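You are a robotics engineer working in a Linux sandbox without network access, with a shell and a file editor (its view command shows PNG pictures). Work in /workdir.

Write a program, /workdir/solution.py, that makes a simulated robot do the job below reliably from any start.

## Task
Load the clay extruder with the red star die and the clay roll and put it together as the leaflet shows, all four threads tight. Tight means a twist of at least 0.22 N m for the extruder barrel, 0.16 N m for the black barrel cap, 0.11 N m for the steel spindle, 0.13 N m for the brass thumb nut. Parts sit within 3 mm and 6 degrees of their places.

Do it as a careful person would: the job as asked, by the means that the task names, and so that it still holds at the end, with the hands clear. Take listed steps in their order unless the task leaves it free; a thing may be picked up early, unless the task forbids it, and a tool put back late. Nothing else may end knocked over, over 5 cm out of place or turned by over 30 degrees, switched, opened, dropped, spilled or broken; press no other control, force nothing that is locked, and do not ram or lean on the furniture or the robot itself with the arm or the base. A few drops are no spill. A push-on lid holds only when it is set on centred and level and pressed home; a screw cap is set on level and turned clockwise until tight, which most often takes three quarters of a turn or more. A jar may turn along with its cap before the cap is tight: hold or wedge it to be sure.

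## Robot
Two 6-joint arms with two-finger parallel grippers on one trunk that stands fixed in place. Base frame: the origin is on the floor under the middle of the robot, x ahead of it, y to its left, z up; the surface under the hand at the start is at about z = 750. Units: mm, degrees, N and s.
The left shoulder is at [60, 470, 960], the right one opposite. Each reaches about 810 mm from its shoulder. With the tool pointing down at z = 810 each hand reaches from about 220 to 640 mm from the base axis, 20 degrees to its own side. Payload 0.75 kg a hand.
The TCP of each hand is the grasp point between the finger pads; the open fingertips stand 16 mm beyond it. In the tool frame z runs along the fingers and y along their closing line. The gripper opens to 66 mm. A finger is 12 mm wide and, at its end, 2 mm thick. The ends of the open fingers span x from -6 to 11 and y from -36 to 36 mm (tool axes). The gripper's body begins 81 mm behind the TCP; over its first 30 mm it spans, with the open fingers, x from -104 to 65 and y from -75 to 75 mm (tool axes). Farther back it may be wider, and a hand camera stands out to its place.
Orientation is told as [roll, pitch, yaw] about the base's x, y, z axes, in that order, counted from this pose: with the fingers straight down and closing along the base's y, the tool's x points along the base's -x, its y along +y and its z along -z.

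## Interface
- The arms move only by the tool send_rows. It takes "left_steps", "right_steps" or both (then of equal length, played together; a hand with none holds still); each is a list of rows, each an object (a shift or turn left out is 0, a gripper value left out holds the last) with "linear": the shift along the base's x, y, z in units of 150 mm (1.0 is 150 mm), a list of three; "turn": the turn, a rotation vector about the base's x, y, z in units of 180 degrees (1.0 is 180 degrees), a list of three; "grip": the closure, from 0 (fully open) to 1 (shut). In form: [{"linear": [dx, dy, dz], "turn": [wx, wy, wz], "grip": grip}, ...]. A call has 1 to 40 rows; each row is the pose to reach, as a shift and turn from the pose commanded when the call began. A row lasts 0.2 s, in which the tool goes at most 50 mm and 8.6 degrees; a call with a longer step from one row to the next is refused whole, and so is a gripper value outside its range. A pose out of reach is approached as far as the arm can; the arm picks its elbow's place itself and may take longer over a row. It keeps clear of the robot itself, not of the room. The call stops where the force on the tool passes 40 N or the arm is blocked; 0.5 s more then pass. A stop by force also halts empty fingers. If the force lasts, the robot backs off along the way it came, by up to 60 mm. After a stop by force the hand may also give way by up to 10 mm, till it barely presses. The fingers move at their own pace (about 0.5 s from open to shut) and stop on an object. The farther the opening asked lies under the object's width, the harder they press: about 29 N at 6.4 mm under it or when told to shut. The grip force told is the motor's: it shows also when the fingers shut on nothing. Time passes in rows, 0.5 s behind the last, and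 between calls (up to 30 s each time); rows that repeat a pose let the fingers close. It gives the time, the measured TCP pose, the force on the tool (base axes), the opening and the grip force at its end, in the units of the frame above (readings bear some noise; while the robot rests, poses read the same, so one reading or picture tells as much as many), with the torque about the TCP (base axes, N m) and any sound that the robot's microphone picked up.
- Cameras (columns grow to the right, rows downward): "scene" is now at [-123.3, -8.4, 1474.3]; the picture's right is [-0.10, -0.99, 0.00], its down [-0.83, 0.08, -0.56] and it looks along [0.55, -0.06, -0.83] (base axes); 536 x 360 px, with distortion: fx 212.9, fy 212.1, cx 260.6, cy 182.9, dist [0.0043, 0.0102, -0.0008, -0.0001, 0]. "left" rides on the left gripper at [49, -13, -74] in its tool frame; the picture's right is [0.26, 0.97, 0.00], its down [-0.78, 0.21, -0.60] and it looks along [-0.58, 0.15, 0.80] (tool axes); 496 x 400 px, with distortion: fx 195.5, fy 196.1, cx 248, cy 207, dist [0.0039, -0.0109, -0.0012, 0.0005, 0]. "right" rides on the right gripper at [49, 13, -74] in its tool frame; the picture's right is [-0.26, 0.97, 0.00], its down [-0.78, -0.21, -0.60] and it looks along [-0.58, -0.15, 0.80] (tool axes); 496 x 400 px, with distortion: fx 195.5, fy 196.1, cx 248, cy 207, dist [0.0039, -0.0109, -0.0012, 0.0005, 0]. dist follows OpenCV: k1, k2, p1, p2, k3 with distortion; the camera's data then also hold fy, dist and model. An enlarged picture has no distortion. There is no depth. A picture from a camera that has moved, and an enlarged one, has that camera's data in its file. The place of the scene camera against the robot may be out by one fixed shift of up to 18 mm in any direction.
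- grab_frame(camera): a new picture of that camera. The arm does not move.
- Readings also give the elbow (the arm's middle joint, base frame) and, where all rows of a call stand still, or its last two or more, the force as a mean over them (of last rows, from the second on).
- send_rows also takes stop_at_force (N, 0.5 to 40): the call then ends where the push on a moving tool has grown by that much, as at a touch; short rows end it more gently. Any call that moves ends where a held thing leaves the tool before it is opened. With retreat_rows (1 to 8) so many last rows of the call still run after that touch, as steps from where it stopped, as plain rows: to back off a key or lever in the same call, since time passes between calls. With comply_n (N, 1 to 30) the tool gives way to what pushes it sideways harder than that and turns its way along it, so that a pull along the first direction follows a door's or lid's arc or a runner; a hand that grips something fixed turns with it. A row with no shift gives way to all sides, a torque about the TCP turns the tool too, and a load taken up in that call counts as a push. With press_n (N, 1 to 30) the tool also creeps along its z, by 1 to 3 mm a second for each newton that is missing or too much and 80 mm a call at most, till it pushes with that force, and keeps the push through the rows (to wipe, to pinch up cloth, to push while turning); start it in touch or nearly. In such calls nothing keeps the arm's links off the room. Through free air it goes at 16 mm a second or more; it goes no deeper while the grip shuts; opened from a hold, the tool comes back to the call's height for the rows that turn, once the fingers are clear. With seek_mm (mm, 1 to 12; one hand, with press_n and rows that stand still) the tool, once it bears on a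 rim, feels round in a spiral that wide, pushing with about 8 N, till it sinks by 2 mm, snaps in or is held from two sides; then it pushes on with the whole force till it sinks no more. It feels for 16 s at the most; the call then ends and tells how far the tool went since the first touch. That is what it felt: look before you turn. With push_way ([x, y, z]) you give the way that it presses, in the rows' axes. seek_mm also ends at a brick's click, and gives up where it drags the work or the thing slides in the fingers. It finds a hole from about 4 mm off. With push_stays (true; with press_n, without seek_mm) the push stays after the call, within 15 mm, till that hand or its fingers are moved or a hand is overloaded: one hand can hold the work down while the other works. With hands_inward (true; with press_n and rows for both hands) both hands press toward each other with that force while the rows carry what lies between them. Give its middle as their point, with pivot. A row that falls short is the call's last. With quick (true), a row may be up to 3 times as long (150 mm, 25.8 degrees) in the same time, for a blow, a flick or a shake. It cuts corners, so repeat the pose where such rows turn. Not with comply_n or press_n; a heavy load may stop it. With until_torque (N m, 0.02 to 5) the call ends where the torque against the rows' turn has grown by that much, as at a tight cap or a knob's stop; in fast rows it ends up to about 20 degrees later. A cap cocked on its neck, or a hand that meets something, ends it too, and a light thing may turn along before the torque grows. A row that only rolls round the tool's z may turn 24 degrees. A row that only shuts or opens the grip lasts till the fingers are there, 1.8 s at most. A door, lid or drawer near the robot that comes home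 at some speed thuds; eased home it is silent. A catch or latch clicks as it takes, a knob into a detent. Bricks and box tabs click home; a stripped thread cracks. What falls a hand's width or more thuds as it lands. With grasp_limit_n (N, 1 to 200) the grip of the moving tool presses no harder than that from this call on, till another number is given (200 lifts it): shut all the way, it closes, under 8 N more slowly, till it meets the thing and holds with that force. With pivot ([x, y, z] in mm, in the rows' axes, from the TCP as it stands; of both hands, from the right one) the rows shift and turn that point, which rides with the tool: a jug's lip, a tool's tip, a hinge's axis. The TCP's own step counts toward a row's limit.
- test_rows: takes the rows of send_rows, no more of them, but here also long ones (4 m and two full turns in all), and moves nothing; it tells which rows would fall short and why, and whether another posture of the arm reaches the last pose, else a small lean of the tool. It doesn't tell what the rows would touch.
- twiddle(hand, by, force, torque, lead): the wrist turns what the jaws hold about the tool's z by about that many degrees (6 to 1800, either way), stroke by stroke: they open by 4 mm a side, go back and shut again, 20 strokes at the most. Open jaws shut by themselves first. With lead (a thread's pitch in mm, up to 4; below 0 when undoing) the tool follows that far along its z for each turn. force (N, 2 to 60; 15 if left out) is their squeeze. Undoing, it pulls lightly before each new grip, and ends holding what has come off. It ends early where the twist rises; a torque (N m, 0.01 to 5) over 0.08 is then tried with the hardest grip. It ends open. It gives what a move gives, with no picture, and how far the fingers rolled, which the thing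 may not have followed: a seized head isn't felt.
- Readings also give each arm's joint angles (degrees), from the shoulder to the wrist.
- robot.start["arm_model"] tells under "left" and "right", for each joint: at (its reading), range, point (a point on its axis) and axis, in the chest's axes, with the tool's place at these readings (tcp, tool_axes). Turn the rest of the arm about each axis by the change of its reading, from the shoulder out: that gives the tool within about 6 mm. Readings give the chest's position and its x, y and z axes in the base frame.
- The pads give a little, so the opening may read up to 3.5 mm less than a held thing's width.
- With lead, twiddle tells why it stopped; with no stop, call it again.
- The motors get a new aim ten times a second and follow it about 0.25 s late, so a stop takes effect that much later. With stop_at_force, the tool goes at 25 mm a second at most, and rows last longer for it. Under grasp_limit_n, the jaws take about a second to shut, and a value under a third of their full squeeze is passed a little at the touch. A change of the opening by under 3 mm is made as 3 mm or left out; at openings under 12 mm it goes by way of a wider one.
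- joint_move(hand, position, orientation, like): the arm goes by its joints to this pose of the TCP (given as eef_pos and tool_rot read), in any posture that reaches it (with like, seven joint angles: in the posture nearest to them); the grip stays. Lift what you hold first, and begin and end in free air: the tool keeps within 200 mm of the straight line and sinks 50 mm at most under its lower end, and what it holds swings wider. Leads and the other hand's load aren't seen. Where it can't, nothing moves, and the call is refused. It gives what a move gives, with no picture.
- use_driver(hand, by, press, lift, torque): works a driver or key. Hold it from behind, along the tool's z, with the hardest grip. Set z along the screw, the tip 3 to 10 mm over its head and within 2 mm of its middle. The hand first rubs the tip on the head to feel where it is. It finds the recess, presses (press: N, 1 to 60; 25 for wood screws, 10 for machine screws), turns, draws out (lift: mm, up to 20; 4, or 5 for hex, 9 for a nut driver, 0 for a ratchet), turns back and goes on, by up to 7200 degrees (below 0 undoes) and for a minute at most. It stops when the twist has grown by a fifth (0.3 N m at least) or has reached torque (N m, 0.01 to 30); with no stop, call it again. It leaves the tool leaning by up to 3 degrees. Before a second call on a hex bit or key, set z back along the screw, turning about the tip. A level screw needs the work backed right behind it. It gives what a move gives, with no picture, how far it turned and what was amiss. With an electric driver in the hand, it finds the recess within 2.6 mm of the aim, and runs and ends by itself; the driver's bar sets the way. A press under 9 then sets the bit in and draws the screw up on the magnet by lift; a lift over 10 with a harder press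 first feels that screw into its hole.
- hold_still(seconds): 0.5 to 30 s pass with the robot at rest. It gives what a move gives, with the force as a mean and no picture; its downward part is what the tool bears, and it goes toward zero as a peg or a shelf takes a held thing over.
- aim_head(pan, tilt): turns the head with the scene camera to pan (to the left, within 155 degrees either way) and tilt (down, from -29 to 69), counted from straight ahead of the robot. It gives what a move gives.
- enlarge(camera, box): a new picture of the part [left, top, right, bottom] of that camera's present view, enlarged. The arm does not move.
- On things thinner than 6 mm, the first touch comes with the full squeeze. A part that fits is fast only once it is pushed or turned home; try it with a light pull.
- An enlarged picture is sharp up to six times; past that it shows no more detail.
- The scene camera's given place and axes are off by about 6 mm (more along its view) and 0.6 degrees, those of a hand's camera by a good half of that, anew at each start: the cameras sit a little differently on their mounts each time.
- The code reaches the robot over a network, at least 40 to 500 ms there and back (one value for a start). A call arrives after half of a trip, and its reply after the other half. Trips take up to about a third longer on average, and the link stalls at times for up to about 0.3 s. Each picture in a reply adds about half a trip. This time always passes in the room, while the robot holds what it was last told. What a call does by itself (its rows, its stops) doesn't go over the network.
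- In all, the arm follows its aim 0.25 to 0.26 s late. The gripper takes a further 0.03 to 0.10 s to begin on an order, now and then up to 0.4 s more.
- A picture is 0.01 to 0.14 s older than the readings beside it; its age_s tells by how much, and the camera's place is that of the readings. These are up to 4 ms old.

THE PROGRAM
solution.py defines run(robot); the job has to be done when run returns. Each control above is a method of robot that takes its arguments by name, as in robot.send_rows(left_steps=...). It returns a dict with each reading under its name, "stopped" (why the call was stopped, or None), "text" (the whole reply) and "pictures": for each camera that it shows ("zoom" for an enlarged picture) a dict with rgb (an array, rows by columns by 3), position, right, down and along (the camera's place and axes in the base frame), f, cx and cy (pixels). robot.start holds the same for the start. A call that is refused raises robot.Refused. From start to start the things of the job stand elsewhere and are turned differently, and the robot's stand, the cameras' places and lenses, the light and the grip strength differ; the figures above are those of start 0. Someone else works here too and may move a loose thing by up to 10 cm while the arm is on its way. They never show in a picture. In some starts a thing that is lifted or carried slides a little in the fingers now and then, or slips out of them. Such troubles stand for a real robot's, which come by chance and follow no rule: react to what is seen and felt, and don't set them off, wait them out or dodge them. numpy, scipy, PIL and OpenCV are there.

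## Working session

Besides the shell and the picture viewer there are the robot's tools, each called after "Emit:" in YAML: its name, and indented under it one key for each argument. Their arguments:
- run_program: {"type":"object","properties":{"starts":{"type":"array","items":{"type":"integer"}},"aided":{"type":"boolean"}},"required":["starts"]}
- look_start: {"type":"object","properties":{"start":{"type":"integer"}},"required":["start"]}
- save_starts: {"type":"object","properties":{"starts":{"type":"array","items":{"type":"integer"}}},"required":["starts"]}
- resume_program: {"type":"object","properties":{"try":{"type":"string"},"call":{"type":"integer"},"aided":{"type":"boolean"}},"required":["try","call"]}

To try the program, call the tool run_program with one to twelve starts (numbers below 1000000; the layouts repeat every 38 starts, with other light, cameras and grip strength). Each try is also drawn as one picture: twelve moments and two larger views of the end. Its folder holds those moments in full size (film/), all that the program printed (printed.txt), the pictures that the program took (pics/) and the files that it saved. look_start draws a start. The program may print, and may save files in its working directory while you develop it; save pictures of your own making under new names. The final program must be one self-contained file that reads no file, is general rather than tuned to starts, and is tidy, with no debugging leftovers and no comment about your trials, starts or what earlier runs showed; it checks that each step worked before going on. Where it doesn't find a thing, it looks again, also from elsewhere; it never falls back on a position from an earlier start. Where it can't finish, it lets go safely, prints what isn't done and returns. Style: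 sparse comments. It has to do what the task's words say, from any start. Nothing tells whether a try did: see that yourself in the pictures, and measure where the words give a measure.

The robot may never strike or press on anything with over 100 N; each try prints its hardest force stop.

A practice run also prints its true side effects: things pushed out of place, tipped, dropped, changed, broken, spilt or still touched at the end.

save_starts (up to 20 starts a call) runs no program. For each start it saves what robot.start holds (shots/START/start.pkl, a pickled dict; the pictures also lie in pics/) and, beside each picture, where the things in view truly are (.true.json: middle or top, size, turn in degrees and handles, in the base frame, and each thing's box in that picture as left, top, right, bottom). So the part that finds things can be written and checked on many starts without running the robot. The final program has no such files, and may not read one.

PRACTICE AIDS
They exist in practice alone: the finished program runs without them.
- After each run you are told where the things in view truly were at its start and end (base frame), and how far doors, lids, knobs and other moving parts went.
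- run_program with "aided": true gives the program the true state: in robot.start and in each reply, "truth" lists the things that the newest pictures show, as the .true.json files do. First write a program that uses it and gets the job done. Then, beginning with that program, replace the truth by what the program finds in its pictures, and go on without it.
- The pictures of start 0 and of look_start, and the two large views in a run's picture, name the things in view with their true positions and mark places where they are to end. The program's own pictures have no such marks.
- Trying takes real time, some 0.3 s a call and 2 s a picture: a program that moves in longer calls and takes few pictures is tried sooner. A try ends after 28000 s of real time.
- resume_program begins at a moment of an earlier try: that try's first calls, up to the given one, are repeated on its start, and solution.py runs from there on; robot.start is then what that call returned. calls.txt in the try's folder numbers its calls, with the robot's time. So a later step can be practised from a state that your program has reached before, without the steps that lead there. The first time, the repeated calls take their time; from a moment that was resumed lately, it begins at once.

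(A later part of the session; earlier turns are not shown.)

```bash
            ways = ((-82, 28), (-82, 8), (-40, 8), (0, 0)), ((-100, 26), (-100, 14), (-50, 14), (0, 0))
            paths = np.array([[place @ shift(x, 0, z) @ grip.tool for x, z in way] for place, way in zip(places, ways)])
            return self.stance(arm, grip, np.concatenate([paths, raised_by(tools, 8, 30)[:, None]], 1), solids, (0, 5))
        paths = np.stack([shift(z=step.entry - step.rest + 18) @ tools, tools, raised_by(tools, 20, 40)], 1)
        twisting = awkwardness(arm.postures(self.turned(tools, -45))).min(-1) if step.turns else 0.0
        return self.stance(arm, grip, paths, solids, 0.5 * np.minimum(twisting, 4))

    def ways_to_pick(self, place, choices):
        """(cost, stance) for each of the choices (cost, arm, grip) that can take a thing there, best first."""
        ways = [(cost, self.pickings(arm, grip, place)) for cost, arm, grip in choices]
        return sorted([(cost + stance.cost, stance) for cost, stance in ways if stance], key=first)

    def plan(self, step):
        """How to take the part, and where to put it down first if it cannot go straight to its place."""
        kind, place = step.kind, self.room.places[step.kind]
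        anyhow = [(grip.cost + self.tried.count((arm, grip)), arm, grip) for arm in self.arms for grip in kind.grips]
        placings = [(cost, self.placings(arm, grip, step)) for cost, arm, grip in anyhow]
        finals = sorted([(cost + 2 * s.cost, s.arm, s.grip) for cost, s in placings if s], key=first)
        if not finals:
            raise Trouble(f"neither hand can put the {kind.name} in its place")
        best = min([(cost, stance, None) for cost, stance in self.ways_to_pick(place, finals)],
                   key=first, default=(np.inf, None, None))
        firsts = self.ways_to_pick(place, anyhow)[:8] if best[0] > finals[0][0] + 9 else []
        for extra, between in self.restings(kind) if firsts else ():
            downs = self.ways_to_pick(between, [(cost + extra + 4, s.arm, s.grip) for cost, s in firsts])
            if downs and downs[0][0] + finals[0][0] + 1 < best[0]:
                cost, down = downs[0]
                nexts = self.ways_to_pick(between, finals[:6])
                cost += nexts[0][0] if nexts else 60
                if cost < best[0]:
                    best = (cost, next(s for _, s in firsts if (s.arm, s.grip) == (down.arm, down.grip)), down)
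        if best[1] is None:
            raise Trouble(f"neither hand can take the {kind.name}")
        note("plan", kind, best[0], finals[0][0], best[1].arm.name, best[1].grip.pitch, best[1].grip.tool[:3, 3], best[2] and best[2].tools[-1][:3, 3])
        return best[1:]

    def strokes(self, step):
        """The arm and grip with the longest easy stroke: a stance whose poses run clockwise."""
        best = None
        for arm, grip in itertools.product(self.arms, step.twists):
            solids = self.room.obstacles(arm, [step.kind], parked=True)
            tools = self.goal(step.kind, step.seat) @ spin(2, -np.arange(0, 360, 5)) @ grip.tool
            high = shift(z=step.rest - step.seat) @ tools
            for q, upper, away in zip(*(arm.postures(T).swapaxes(0, 1) for T in (tools, high, raised_by(high, 20, 40)))):
                cost = np.maximum.reduce([awkwardness(q), awkwardness(upper), awkwardness(away)])
                cost[~(np.abs(np.roll(q, -1, 0) - q).max(1) < 14)] = np.inf
                good = np.isfinite(cost)
                if good.any():
                    cost[good] += np.where(self.room.arm_gaps(arm, q[good], grip.opening, solids) > 0.5, 0, np.inf)
                for count in (25, 19, 15, 11, 8, 6):
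                    runs = (np.arange(72)[:, None] + np.arange(count)) % 72
                    total = cost[runs].max(1) + grip.cost / 2 + 45 / count + self.tried.count((arm, grip))
                    if total.min() < (np.inf if best is None else best.cost):
                        run = runs[total.argmin()]
                        best = Stance(arm, grip, total.min(), tools[run], q[run])
        if best is None:
            raise Trouble(f"neither hand can turn the {step.kind.name}")
        note("strokes", best.arm.name, best.grip.pitch, best.cost, 5 * len(best.tools) - 5, best.joints[0], best.joints[-1])
        return best

    # ------------------------------------------------------------ looking at the assembly

    def find_axis(self, arm, kind, near, rise=0.5):
        """Looks at a part of the assembly and moves the whole to where that is seen; gives the part's height."""
        self.viewpoint(arm, kind, FOCUS[kind], near)
        place, middle = self.room.places[kind], FOCUS[kind].mean(0)
        guesses = [place @ shift(z=z) for z in ((0, -rise, rise, -2 * rise, 2 * rise) if rise > 1 else (0,))]
        support, seen = self.look(arm, kind, guesses, 7, (0.2, 0.2, 2, 4, 4, rise), FOCUS[kind])
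        if support < 0.42:
            raise Trouble(f"the {kind.name} is not where it should be")
        gap = carry(seen, middle) - carry(place, middle)
        self.move_assembly(shift(*gap[:2]))
        return self.height_of(kind) + gap[2]

    def find_rails(self, arm, near):
        self.viewpoint(arm, STAND, RAILS, near)
        stand = self.room.places[STAND]
        guesses = [stand @ spin(2, yaw) for yaw in (0, -2, 2, -4, 4)]
        support, seen = self.look(arm, STAND, guesses, 7, (0.2, 0.2, 3, 4, 4, 0.5), RAILS)
        if support < 0.4:
            raise Trouble("the stand's rails are not to be seen")
        self.move_assembly(seen @ inv(stand))

    def find_square(self, arm):
        place = self.room.places[SQUARE] = self.room.places.pop(SPINDLE)
        try:
            support, seen = self.look(arm, SQUARE, [place @ spin(2, yaw) for yaw in range(0, 90, 5)], 2, (0.2, 0.2, 8, 1, 1, 1))
        finally:
            self.room.places[SPINDLE] = self.room.places.pop(SQUARE)
        if support < 0.42:
            raise Trouble("the spindle's square is not to be seen")
        self.square = heading((inv(self.room.places[STAND]) @ seen)[:3, 0])

    def clay_shows(self):
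        """Whether the scene camera sees the clay's colour down the barrel."""
        for arm in self.arms:
            self.park(arm)
        mouth = carry(self.room.places[BARREL], plane_grid((10, 10), 1.0, 92.0))
        view = self.head.close_up(mouth.reshape(-1, 3))
        _, red, yellow = tones(view.sample(view.project(mouth)))
        note("clay", np.mean((red > 0.25) & (red > yellow)))
        return np.mean((red > 0.25) & (red > yellow)) > 0.12

    def inspect(self, arm, step):
        """Checks that a part just put in sits level at its height; one that does not counts as loose again."""
        kind, place = step.kind, self.room.places[step.kind]
        guesses = [place @ shift(z=z) for z in np.arange(0, min(step.entry - step.rest + 3, 15), 2.5)]
        spread = (3, 3, 3, 2, 2, 3)
        if kind is CLAY:
            support, seen = float(self.clay_shows()), place
        else:
            support, seen = self.look(arm, kind, guesses, 3, spread, step.focus)
            if support < 0.55:
                self.viewpoint(arm, kind, step.focus, arm.joints)
                guesses += [T @ spin(2, yaw) @ spin(1, tilt) @ spin(2, -yaw)
                            for T in guesses[1::2] for yaw in range(0, 360, 45) for tilt in (8, 16)]
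                support, seen = self.look(arm, kind, guesses, 8, spread, step.focus)
        off = inv(place) @ seen
        note("inspect", support, off[:3, 3], angle_between(off[:3, 2], UP), truth(self, kind))
        self.built.remove(kind)
        if support < 0.42:
            del self.room.places[kind]
            self.survey()
            if kind in self.room.places:
                raise Trouble(f"the {kind.name} did not stay in its place")
            print(f"The {kind.name} could not be made out in its place, nor anywhere else.")
            place = self.goal(kind, step.rest if step.turns else step.seat)
        elif off[2, 3] > 3.5 or angle_between(off[:3, 2], UP) > 6 or kind is SLIDE and norm(off[:2, 3]) > 2.4:
            self.room.places[kind], self.perched = seen, kind
            raise Trouble(f"the {kind.name} is not seated")
        self.room.places[kind] = place
        self.built.append(kind)

    # ------------------------------------------------------------ putting in

    def fetch(self, step):
        """Takes the part in a grip in which it can go in, by way of the board if need be; gives the arm."""
        for _ in range(4):
            self.survey()
            if step.kind not in self.room.places:
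                self.seek(step.kind)
            taking, down = self.plan(step)
            self.tried.append((taking.arm, taking.grip))
            self.pick(taking)
            if down is None:
                return taking.arm
            self.put_down(down)
        raise Trouble(f"no good grip on the {step.kind.name} was found")

    def bring(self, arm, step):
        """Takes the held part to just before its place; gives the tool's poses on the way in."""
        stance = self.placings(arm, arm.held, step)
        if stance is None:
            raise Trouble(f"the {step.kind.name} cannot be put in place as it is held")
        note("placing", stance.cost, stance.joints[1])
        way = inv(self.room.places[STAND]) @ stance.tools @ inv(arm.held.tool)
        if step.kind is SLIDE:
            self.find_rails(arm, stance.joints[0])
        else:
            self.find_axis(arm, step.host, stance.joints[0])
        self.go(arm, stance.joints[0])
        self.check_hold(arm)
        return self.room.places[STAND] @ way[:-1] @ arm.held.tool

    def insert(self, arm, tool, depth):
        """Lowers the held part by `depth` to the tool's pose and works it in where it catches; gives that pose as felt."""
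        foot = inv(arm.held.tool)[:3, 3]

        def off():
            return carry(arm.tool, foot) - carry(tool, foot)

        for above, stride in ((8, 6), (4, 3)):
            if off()[2] > depth + above + 1:
                arm.line(nudged(tool, (0, 0, depth + above)), stride)
        arm.settle(nudged(tool, (0, 0, depth + 2.5)), 0.9, foot)
        note("over", off(), turn_between(tool, arm.tool))
        catches = 0
        while off()[2] > 1.2 and catches < (2 if off()[2] < 2.5 else 7):
            start, centre = off()[2], carry(tool, foot)
            if catches:
                # The twist runs clockwise only, so that no thread is undone once the part has dropped in.
                share = np.linspace(0, 1, 21)[1:]
                sway = (0.8 + 0.55 * catches) * np.sqrt(np.abs(np.sin(np.pi * share)))
                twist = (2.5 + 0.7 * catches) * np.minimum(10 * share, 1.2 - 2.2 * share)
                poses = [nudged(tool, (r * np.cos(a), r * np.sin(a), max(start - 5, -4)), (0, 0, yaw), centre)
                         for r, a, yaw in zip(sway, 4 * np.pi * share, twist)]
            else:
                poses = [nudged(tool, (0, 0, z)) for z in np.linspace(start, max(start - 7, -3), 4)[1:]]
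            arm.follow([arm.line_path(T, arm.joints, 99)[-1] for T in poses])
            note("down", catches, off(), turn_between(tool, arm.tool), arm.reading("force"))
            sank = start - off()[2] > 1.5
            if sank and catches:
                tool = nudged(tool, off() * [0.6, 0.6, 0], turn_between(tool, arm.tool) * UP, centre)
            catches = 0 if sank else catches + 1
        return tool

    def push_slide(self, arm, way):
        """Takes the slide in just over the rails, sets it down short of the stop and pushes it home."""
        onward = self.room.places[STAND][:3, 1]
        short, lift = nudged(way[-1], -3.5 * onward), way[1][2, 3] - way[-1][2, 3]
        arm.line(way[1], 6)
        arm.settle(way[1], 1.5, inv(arm.held.tool)[:3, 3], 0.5)
        arm.line(way[2], 8)
        arm.settle(way[2], 2.0, inv(arm.held.tool)[:3, 3], 0.5)
        arm.line(nudged(short, (0, 0, lift)), 8)
        tool = self.insert(arm, short, lift - 3.5)
        aside = np.cross(onward, UP)
        wiggle = [nudged(tool, 7.5 * share * onward + 2 * np.sin(4 * np.pi * share) * aside - 2 * UP)
                  for share in np.linspace(0, 1, 17)[1:]]
        arm.follow([arm.line_path(T, arm.joints, 99)[-1] for T in wiggle + wiggle[-1:]])
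        note("slide", (inv(self.room.places[STAND]) @ arm.carried)[:3, 3], arm.reading("force"))
        return way[-1]

    def put_in(self, arm, step):
        kind = step.kind
        for _ in range(3):
            way = self.bring(arm, step)
            tool = self.push_slide(arm, way) if kind is SLIDE else self.insert(arm, way[-1], step.entry - step.rest)
            goal = tool @ inv(arm.held.tool)
            arm.relax()
            self.measure_hold(arm)
            off = inv(goal) @ arm.carried
            note("rest", off[:3, 3], angle_between(off[:3, 2], UP), truth(self, kind))
            if off[2, 3] < (15 if kind is CLAY else 3.5) and angle_between(off[:3, 2], UP) < 7 and arm.held.fits(arm.width):
                break
            for T in way[-2::-1]:
                arm.line(T, 8)
        else:
            raise Trouble(f"the {kind.name} does not go in")
        width, arm.held = arm.width + 9 if kind is PISTON else arm.held.opening, None
        self.room.places[kind] = goal @ shift(z=0 if step.turns else step.seat - step.rest)
        self.built.append(kind)
        if step.turns:
            before = arm.tool
            arm.follow(self.swing_path(arm, arm.joints, shift(z=-2) @ before, 0, -75))
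            self.to_turn, self.free_torques = 360 * step.turns + turn_between(before, arm.tool)[2], []
        self.let_go(arm, width)
        self.inspect(arm, step)

    # ------------------------------------------------------------ screwing

    def swing_path(self, arm, q, tool, start, end):
        """Postures for the tool turned about the assembly's axis, as far as the arm can follow."""
        path = []
        for T in self.turned(tool, np.linspace(start, end, int(abs(end - start) / 7.6) + 2)[1:]):
            last, q = q, arm.posture_near(T, q)
            if not (np.isfinite(awkwardness(q)) and np.abs(q - last).max() < 30):
                break
            path.append(q)
        return path or [arm.joints]

    def thread_height(self, step):
        return step.seat + (step.rest - step.seat) * max(self.to_turn, 0) / (360 * step.turns)

    def check_thread(self, arm, step, near):
        """Compares the part's height with the turns made."""
        kind, reckoned = step.kind, self.thread_height(step)
        self.room.places[kind] = self.goal(kind, reckoned)
        height = self.find_axis(arm, kind, near, 2.0)
        note("height", height, reckoned, truth(self, kind))
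        if height > reckoned + 3.5:
            self.built.remove(kind)
            self.room.places[kind], self.perched = self.goal(kind, height), kind
            raise Trouble(f"the thread of the {kind.name} has not taken")

    def screw(self, step):
        """Long strokes while the thread is known to run free, then short steps till the twist is felt."""
        kind, stance = step.kind, self.strokes(step)
        arm, grip, span = stance.arm, stance.grip, 5.0 * (len(stance.tools) - 1)
        self.tried.append((arm, grip))
        self.make_way(arm)
        arm.grip(grip.opening)
        start = inv(self.goal(kind, step.seat)) @ stance.tools[0]
        self.check_thread(arm, step, stance.joints[0])
        tool = self.room.places[kind] @ start
        self.go(arm, arm.line_path(raised_by(tool, 20, 40), stance.joints[0], 99)[-1])
        arm.line(raised_by(tool, 3, 3), 8)
        arm.settle(tool, 2.0, upright=0.6)
        angle, lift, felt = 0.0, 0.0, [0.0, 0.0]
        while not self.tight(step, felt):
            if self.to_turn < -500:
                self.to_turn = 0.0
                raise Trouble(f"the {kind.name} does not get tight")
            turn = min(self.to_turn - 20, span) if self.to_turn > 40 and felt[-1] < step.torque else 10.0
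            path = []
            if angle == 0 or angle + turn > span:
                tool = self.goal(kind, self.thread_height(step) + lift) @ start
                path = self.swing_path(arm, arm.joints, tool, -angle, 0)
                path, angle = [grip.opening] + path + path[-1:] + [0], 0.0
            turning = self.swing_path(arm, path[-2] if path else arm.joints, shift(z=-1.5) @ tool, -angle, -angle - turn)
            arm.follow(path + turning + 2 * turning[-1:])
            if not grip.fits(arm.width):
                raise Trouble(f"the {kind.name} is not between the fingers")
            angle, self.to_turn = angle + turn, self.to_turn - turn
            if path:
                lift = np.clip(lift - 0.4 * (arm.tool - self.goal(kind, self.thread_height(step)) @ start)[2, 3], -5, 5)
            torque = arm.reading("ft_torque")[2]
            felt.append(torque - np.median(self.free_torques) if len(self.free_torques) > 2 else 0.0)
            if felt[-1] < 0.4 * step.torque + 0.03:
                self.free_torques.append(torque)
            note("stroke", self.to_turn, arm.width, torque, felt[-1], (arm.tool - self.turned(self.goal(kind, self.thread_height(step)) @ start, -angle))[:3, 3], truth(self, kind) if kind is NUT and path else "")
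        arm.grip(grip.opening)
        self.let_go(arm, grip.opening)
        self.to_turn = 0.0
        self.check_thread(arm, step, arm.joints)
        if kind is SPINDLE:
            self.find_square(arm)

    @staticmethod
    def tight(step, felt):
        """Whether the last torques, less the arm's own friction, show a tight thread."""
        needed = step.torque
        return (felt[-1] > 2 * needed + 0.08 or (min(felt[-2:]) > 0.7 * needed and max(felt[-2:]) > 1.2 * needed + 0.05)
                or (len(felt) > 12 and np.mean(felt[-10:]) > 0.6 * needed and max(felt[-10:]) > needed + 0.03))

    def do(self, step):
        if step.kind not in self.built:
            self.put_in(self.fetch(step), step)
        if step.turns:
            self.screw(step)

    def finish(self, step):
        """Does a step, anew after each mishap."""
        self.tried = []
        for attempt in range(8):
            try:
                if attempt:
                    self.free_hands()
                return self.do(step)
            except Trouble as trouble:
                note("TROUBLE", trouble)
                last = trouble
        raise last
EOF
cat > t15.py <<'EOF'
def run(robot):
    h=JOB[0]=Job(robot); h.start(50); save(h,'start')
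    try:
        for step in STEPS:
            h.finish(step); save(h,step.kind.name.split()[-1])
    except Trouble as e: print('FAILED',e)
    h.free_hands(); note('END',*[truth(h,s.kind) for s in STEPS])
EOF
python3 - <<'EOF'
p='sim.py'; s=open(p).read()
s=s.replace('''(f"x{t.grip.point[0]:.0f}" if t.grip.point[0] else '')''','''(f"x{t.grip.tool[0,3]:.0f}" if abs(t.grip.tool[0,3])>12 else '')''').replace('if step.torque:','if step.turns:')
s=s.replace("h.room.places[k]=h.goal(k,step.seat); o.append(r)","h.room.places[k]=h.goal(k,step.seat); o.append(r); h.tried=[]")
open(p,'w').write(s)
EOF
(python3 sim.py 0,1,2,3,4,5,6,7,8,9 20 > /tmp/a.txt 2>&1 & python3 sim.py 10,11,12,13,14,15,16,17,18,19 20 > /tmp/b.txt 2>&1; wait); cat /tmp/a.txt /tmp/b.txt
```

```text
0 die:l-15(2,1) bar:l-90(2,1)Sl-28/120 rol:l-28(2,1) pis:l28(1,2) cap:r-40(2,2)Sl-40/120 spi:r105(1,2)Sl-40/90 bar:r-52(4,2) nut:r-40(3,2)Sl-40/90 sli:r0(1)>r-40x-52(2,2) 16
1 die:l-40(2,1) bar:l-90(1,2)Sr-40/90 rol:r-40(2,1) pis:l-40(3,2) cap:r-40(2,2)Sr-40/70 spi:r-90(1,2)Sr-90/90 bar:r-40(3,1) nut:r-40(3,2)Sl-52/70 sli:l-52x-53(3,2) 10
2 die:l-40(2,1) bar:l-90(2,2)Sr-15/120 rol:l-40(2,2) pis:l-40(3,2) cap:r-15(1,2)Sr-28/120 spi:r-90(1,1)Sr-40/120 bar:r28(1,2) nut:r-28(2,1)Sr-40/90 sli:r-40x-52(3,2) 11
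3 die:l0(1,1) bar:l-90(1,1)Sl0/120 rol:l-15(1,1) pis:l15(1,2) cap:l-15(1,1)Sl-15/120 spi:r-90(1,3)Sl-28/120 bar:r0(2)>l-15(2,1) nut:l-15(2,1)Sl-28/120 sli:l-40x-52(2,2) 13
4 die:l-15(1,1) bar:l-90(1,1)Sl-28/120 rol:l-28(2,1) pis:l28(1,2) cap:r-40(2,2)Sl-40/120 spi:r-90(3,2)Sl-40/90 bar:r-52(4,2) nut:l-28(2,2)Sl-40/90 sli:l-40x-52(2,2) 13
5 die:l-28(2,1) bar:l-90(1,2)Sl-40/90 rol:l-40(2,1) pis:l28(1,3) cap:r-52(3,3)Sl-40/90 spi:r-90(1,2)Sl-40/70 bar:r0(1)>l-40(3,1) nut:r-52(3,2)Sl-40/50 sli:l-40x-52(2,2) 12
6 die:l-15(1,1) bar:l-90(1,1)Sl-28/120 rol:l-28(2,1) pis:l28(2,2) cap:r-40(2,2)Sl-40/120 spi:r-90(1,2)Sl-40/90 bar:r-52(4,2) nut:r-40(3,2)Sl-40/90 sli:l0(1)>r-40x-52(2,2) 12
7 die:l-28(2,1) bar:l-90(2,2)Sr-15/120 rol:l-40(2,1) pis:l28(1,3) cap:r-15(1,2)Sr-40/120 spi:r-90(1,2)Sr-40/120 bar:r28(1,2) nut:r-28(3,2)Sr-40/90 sli:!!neither hand can put t 12
8 die:l-15(1,1) bar:l-90(1,1)Sl-28/90 rol:l-28(2,1) pis:l28(2,2) cap:l-40(4,2)Sl-40/90 spi:r60(2,4)Sl-40/90 bar:r0(1)>l-40(3,1) nut:r0(1)>l-28(2,2)Sl-40/90 sli:r0(1)>l-40x-52(2,2) 34
9 die:l-15(2,1) bar:l-90(1,1)Sl-28/90 rol:r-52(3,2) pis:l28(1,2) cap:r-52(2,3)Sl-40/90 spi:r-105(2,2)Sl-40/90 bar:r15(2)>l-40(3,1) nut:r0(1)>l-28(2,2)Sl-40/90 sli:r0(1)>l-40x-52(2,2) 31
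10 die:r-15(1,1) bar:l-90(2,2)Sr-15/120 rol:l-40(2,2) pis:r-15(2,2) cap:r-15(2,2)Sr-28/120 spi:r-105(1,1)Sr-40/120 bar:r28(1,2) nut:r-28(3,1)Sr-40/90 sli:r-52x-53(2,2) 13
11 die:r-40(4,1) bar:l90(1)>r-90(1,1)Sr0/120 rol:r0(1,1) pis:l0(1)>r0(2,2) cap:r0(1,1)Sr0/120 spi:r-90(1,1)Sr0/120 bar:r0(2,1) nut:r0(1,1)Sr0/120 sli:r-40x-52(2,1) 49
12 die:l-28(2,1) bar:l-120(2)>l-90(1,2)Sl-40/90 rol:l-40(2,1) pis:l-40(3,2) cap:r-40(2,2)Sl-40/70 spi:r-90(1,2)Sl-90/90 bar:l-40(3,1) nut:r-52(4,2)Sr-52/70 sli:r-40x-52(3,2) 15
13 die:l-15(2,1) bar:l-90(1,1)Sl-15/120 rol:l-40(2,1) pis:l15(1,2) cap:l-40(2,2)Sl-28/120 spi:r-90(1,3)Sl-40/120 bar:r-52x-25(4,2) nut:r0(1)>l-28(2,1)Sl-40/120 sli:r0(1)>l-40x-52(2,2) 34
14 die:l-15(1,1) bar:l-90(1,1)Sl-28/120 rol:l-28(2,1) pis:l28(1,2) cap:r-40(2,2)Sl-40/120 spi:r-90(1,2)Sl-40/90 bar:r-40(5,3) nut:r-40(3,2)Sl-40/90 sli:r-40x-52(3,2) 11
15 die:l-15(1,1) bar:l-90(1,1)Sl-28/90 rol:l-28(2,1) pis:l28(1,2) cap:r-52(3,3)Sl-40/90 spi:r105(1,3)Sl-40/90 bar:r0(1)>l-40(3,1) nut:l-28(3,2)Sl-40/90 sli:l-40x-52(2,2) 10
16 die:l-40(2,1) bar:l-90(1,2)Sl-40/50 rol:l-40(2,2) pis:l-40(3,2) cap:r-52(3,3)Sl-90/70 spi:!!neither hand can take  bar:r0(1)>l-52(4,2) nut:l0(1)>l-52(2,2)Sl-52/50 sli:l-40x-52(2,2) 29
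17 die:l-15(1,1) bar:l-90(1,1)Sl-15/120 rol:l-15(1,1) pis:l15(1,2) cap:l-40(2,2)Sl-28/120 spi:r-90(6,2)Sl-40/120 bar:r0(1)>l-28(2,1) nut:r-52(3,2)Sl-40/120 sli:r0(1)>l-40x-52(2,2) 14
18 die:l-40(2,1) bar:l-90(1,2)Sr-40/90 rol:l-40(2,1) pis:l-40(3,2) cap:r-40(2,2)Sr-40/70 spi:r-105(2,1)Sr-90/90 bar:r-40(3,1) nut:r-40(3,2)Sl-52/70 sli:r-40x-52(3,2) 7
19 die:l-40(2,1) bar:l-90(1,2)Sr-40/90 rol:l-40(2,1) pis:l-40(3,2) cap:r-40(2,2)Sr-40/70 spi:r-75(4,3)Sr-90/90 bar:r-40(3,1) nut:r-40(3,2)Sl-52/70 sli:r0(1)>r-40x-52(2,2) 9
```

```bash
cd /workdir/dev; ls; wc -l src/*.py; cat build.py hooks.py dev.py t15.py last.sh pic.sh
```

```text
an4.py
base0.py
build.py
det.py
dev.py
ds.py
dv.py
exp.py
exp2.py
exp3.py
fit0.py
hooks.py
kin.py
last.sh
lib.py
loc0.py
meas.py
mont.py
ortho0.py
pic.sh
sim.py
src
src_v1
t1.py
t10.py
t11.py
t12.py
t13.py
t14.py
t15.py
t2.py
t3.py
t4.py
t5.py
t6.py
t7.py
t8.py
t9.py
  143 src/00_core.py
  312 src/10_robot.py
  184 src/20_board.py
  222 src/30_shapes.py
   77 src/40_parts.py
  127 src/50_room.py
  147 src/60_survey.py
  363 src/70_hands.py
  387 src/80_job.py
 1962 total
import sys,glob,os
d=os.path.dirname(os.path.abspath(__file__))
src=''.join(open(f).read() for f in sorted(glob.glob(d+'/src/*.py')))
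open(d+'/lib.py','w').write(src)
extra=''.join('\n'+open(d+'/'+f).read() for f in sys.argv[1:])
open(d+'/../solution.py','w').write(src+extra)
import pickle, time, os
np.set_printoptions(precision=2,suppress=True,linewidth=200)
_LOG=open('log.txt','w')
def log(*a):
    print(*[round(x,2) if isinstance(x,float) else x for x in a],file=_LOG,flush=True)
_call=Link.call
def _c(self,name,**k):
    self.count=getattr(self,'count',0)+1
    r=_call(self,name,**k)
    if 'truth' in r:
        self.truth=getattr(self,'truth',{t['name']:t for t in self.robot.start.get('truth',[])}); self.truth.update({t['name']:t for t in r['truth']})
    if r.get('stopped') or name in('twiddle',): log('   #',self.count,name,'stopped:',r.get('stopped'))
    extra=[l for l in r['text'].split('\n') if not l.startswith(('left_','right_','chest','head','time_s','taken')) and 'times;' not in l and 'stops so far' not in l and not l.startswith('stopped') and 'joints allow' not in l]
    if extra: log('   #',self.count,name,extra)
    return r
Link.call=_c
def _gs(self):
    d=dict(self.__dict__); d.pop('robot'); d['state']={k:v for k,v in d['state'].items() if k!='pictures'}; return d
Link.__getstate__=_gs
class _P(pickle.Pickler):
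    def persistent_id(self,o):
        if isinstance(o,(Kind,Solid)): return next((n for n,v in globals().items() if v is o and n.isupper()),None)
        return o.__name__ if isinstance(o,type) and globals().get(o.__name__) is o else None
    def reducer_override(self,o):
        t=type(o)
        if not isinstance(o,(type,tuple)) and globals().get(t.__name__) is t and t.__module__==__name__:
            st=o.__getstate__(); return (object.__new__,(t,),st)
        return NotImplemented
def dump(o,n):
    with open(n,'wb') as f: _P(f).dump(o)
def load(n):
    u=type('U',(pickle.Unpickler,),{'persistent_load':lambda s,i:globals()[i]})(open(n,'rb')); return u.load()
def resume(robot,f):
    st=load(f); link=st[0]; link.robot=robot; link.state.update(robot.start); link.count=getattr(link,'count',0)
    return st
def truth_pose(link,board,name):
    b=link.truth['extruder ware board']; t=link.truth[name]
    W=board.frame@inv(pose([b['centre'][0],b['centre'][1],760],(0,0,b['yaw']+90)))
    return W@pose(t['centre'],(0,0,t['yaw']))
def overlay(view,items,scale=1,screens=()):
    im=cv2.resize(view.rgb,None,fx=scale,fy=scale,interpolation=cv2.INTER_CUBIC)
    for k,(shape,T) in enumerate(items):
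        _,uv,n=drawn(shape,T,view,screens)
        for p in (uv+.5)*scale-.5: cv2.circle(im,(int(p[0]*16),int(p[1]*16)),18,[(0,255,255),(255,0,255),(0,255,0)][k%3],-1,cv2.LINE_AA,4)
    return im
NAMES={STAND:'extruder stand',DIE:'red star die',BARREL:'extruder barrel',CLAY:'red clay roll',PISTON:'brass piston',CAP:'black barrel cap',SPINDLE:'steel spindle',HANDLE:'orange handle bar',NUT:'brass thumb nut',SLIDE:'white catch slide',BLUE_DIE:'blue round die',YELLOW_DIE:'yellow square die'}
JOB=[None]; PICS=[0]; _SV=[]
def true_place(link,board,kind):
    t=link.truth[NAMES[kind]]; T=truth_pose(link,board,NAMES[kind])
    if kind is SLIDE: T=T@spin(2,90)
    tilt=t.get('tilt',0)
    if tilt>60: T=T@spin(1,-tilt if kind is SPINDLE else tilt)
    return T@pose(-kind.shape.middle)
def truth(h,kind,cam='scene'):
    if not h.link.robot.start.get('truth'): return ''
    h.link.truth.pop(NAMES[kind],None); h.link.shoot(cam); t=h.link.truth.get(NAMES[kind]); s=h.link.truth['extruder stand']
    return 'unseen' if t is None else f"T({t['centre'][0]-s['centre'][0]:.0f},{t['centre'][1]-s['centre'][1]:.0f}) z{t['foot_top_z'][0]-760:.0f}-{t['foot_top_z'][1]-760:.0f} yaw{t['yaw']:.0f} tilt{t['tilt']}"
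def note(*a):
    h=JOB[0]
    if a[0]=='survey':
        k,sc,T=a[1:]; d=''
        if T is not None and NAMES[k] in getattr(h.link,'truth',{}):
            e=norm((carry(T,k.shape.middle)-carry(true_place(h.link,h.board,k),k.shape.middle))); d=f'[{e:.0f}]' if e>4 else ''
        _SV.append(f"{k.name.split()[-1][:3]}{sc:.2f}{d}"); return
    if _SV: log('survey',*_SV); _SV.clear()
    log(f"{getattr(h.link,'count',0)}|{h.link.state['time_s']:.0f}" if h else '',*[x.name if isinstance(x,Kind) else x for x in a])
def snap(view,items,tag,screens=()):
    cv2.imwrite(f'v{PICS[0]:03d}_{tag}.jpg',overlay(view,items,screens=screens)[...,::-1]); PICS[0]+=1
_look=Hands.look
def _l(self,arm,kind,guesses,*a,**k):
    sh=arm.close_up; got=[]
    arm.close_up=lambda *p,**q:(got.append(sh(*p,**q)),got[-1])[1]
    try: s,T=_look(self,arm,kind,guesses,*a,**k)
    finally: del arm.close_up
    note('look',f'v{PICS[0]}',kind,round(s,2),turn_between(guesses[0],T).round(1),(carry(T,kind.shape.middle)-carry(guesses[0],kind.shape.middle)).round(1))
    if got and got[0] is not None:
        sc=self.screens(arm,[kind]); snap(got[0],[(kind.shape,T)],kind.name.split()[-1],sc)
        v=copy.copy(got[0]); [v.__dict__.pop(n,None) for n in ('shading','fields')]; dump((v,sc,kind,guesses,a,k,s,T),f'v{PICS[0]-1:03d}.pkl')
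    return s,T
Hands.look=_l
_Sinit=Survey.__init__
def _si(self,room,view,wood):
    _Sinit(self,room,view,wood); cv2.imwrite(f'v{PICS[0]:03d}_survey.jpg',view.rgb[...,::-1]); dump((copy.copy(view).__dict__.__class__({k:v for k,v in view.__dict__.items() if k not in('shading','fields')}),wood,room.frame,list(room.fixed),dict(room.places),list(JOB[0].built) if JOB[0] else [],getattr(JOB[0].link,'truth',None) if JOB[0] else None),f's{PICS[0]:03d}.pkl'); PICS[0]+=1
Survey.__init__=_si
def save(h,name): dump((h.link,h),name+'.pkl'); note('SAVED',name)
def cont(robot,f):
    h=resume(robot,'/workdir/runs/'+f+'.pkl')[1]; JOB[0]=h; return h
def run(robot):
    h=JOB[0]=Job(robot); h.start(50); save(h,'start')
    try:
        for step in STEPS:
            h.finish(step); save(h,step.kind.name.split()[-1])
    except Trouble as e: print('FAILED',e)
    h.free_hands(); note('END',*[truth(h,s.kind) for s in STEPS])
#!/bin/bash
# last.sh RUNPREFIX [grep pattern] ; prints a compact log
cd /workdir/runs; d=$(ls -d ${1:-[0-9]}* | tail -1); echo $d; grep -E "${2:-.}" $d/log.txt | grep -vE "${X:-settle|cal (left|right)|down 0}" | sed 's/ \+/ /g; s/\[ /[/g; s/ \]/]/g' | cut -c1-${W:-170} | tail -n +${F:-1} | tail -${N:-150}
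#!/bin/bash
# pic.sh RUNPREFIX n1 n2 ...
cd /workdir/runs; d=$(ls -d $1* | tail -1); shift; f=""; for n in "$@"; do f="$f $(ls $d/v$(printf %03d $n)_*.jpg)"; done; python3 ../dev/mont.py ${C:-3} ${S:-0.8} $f
```

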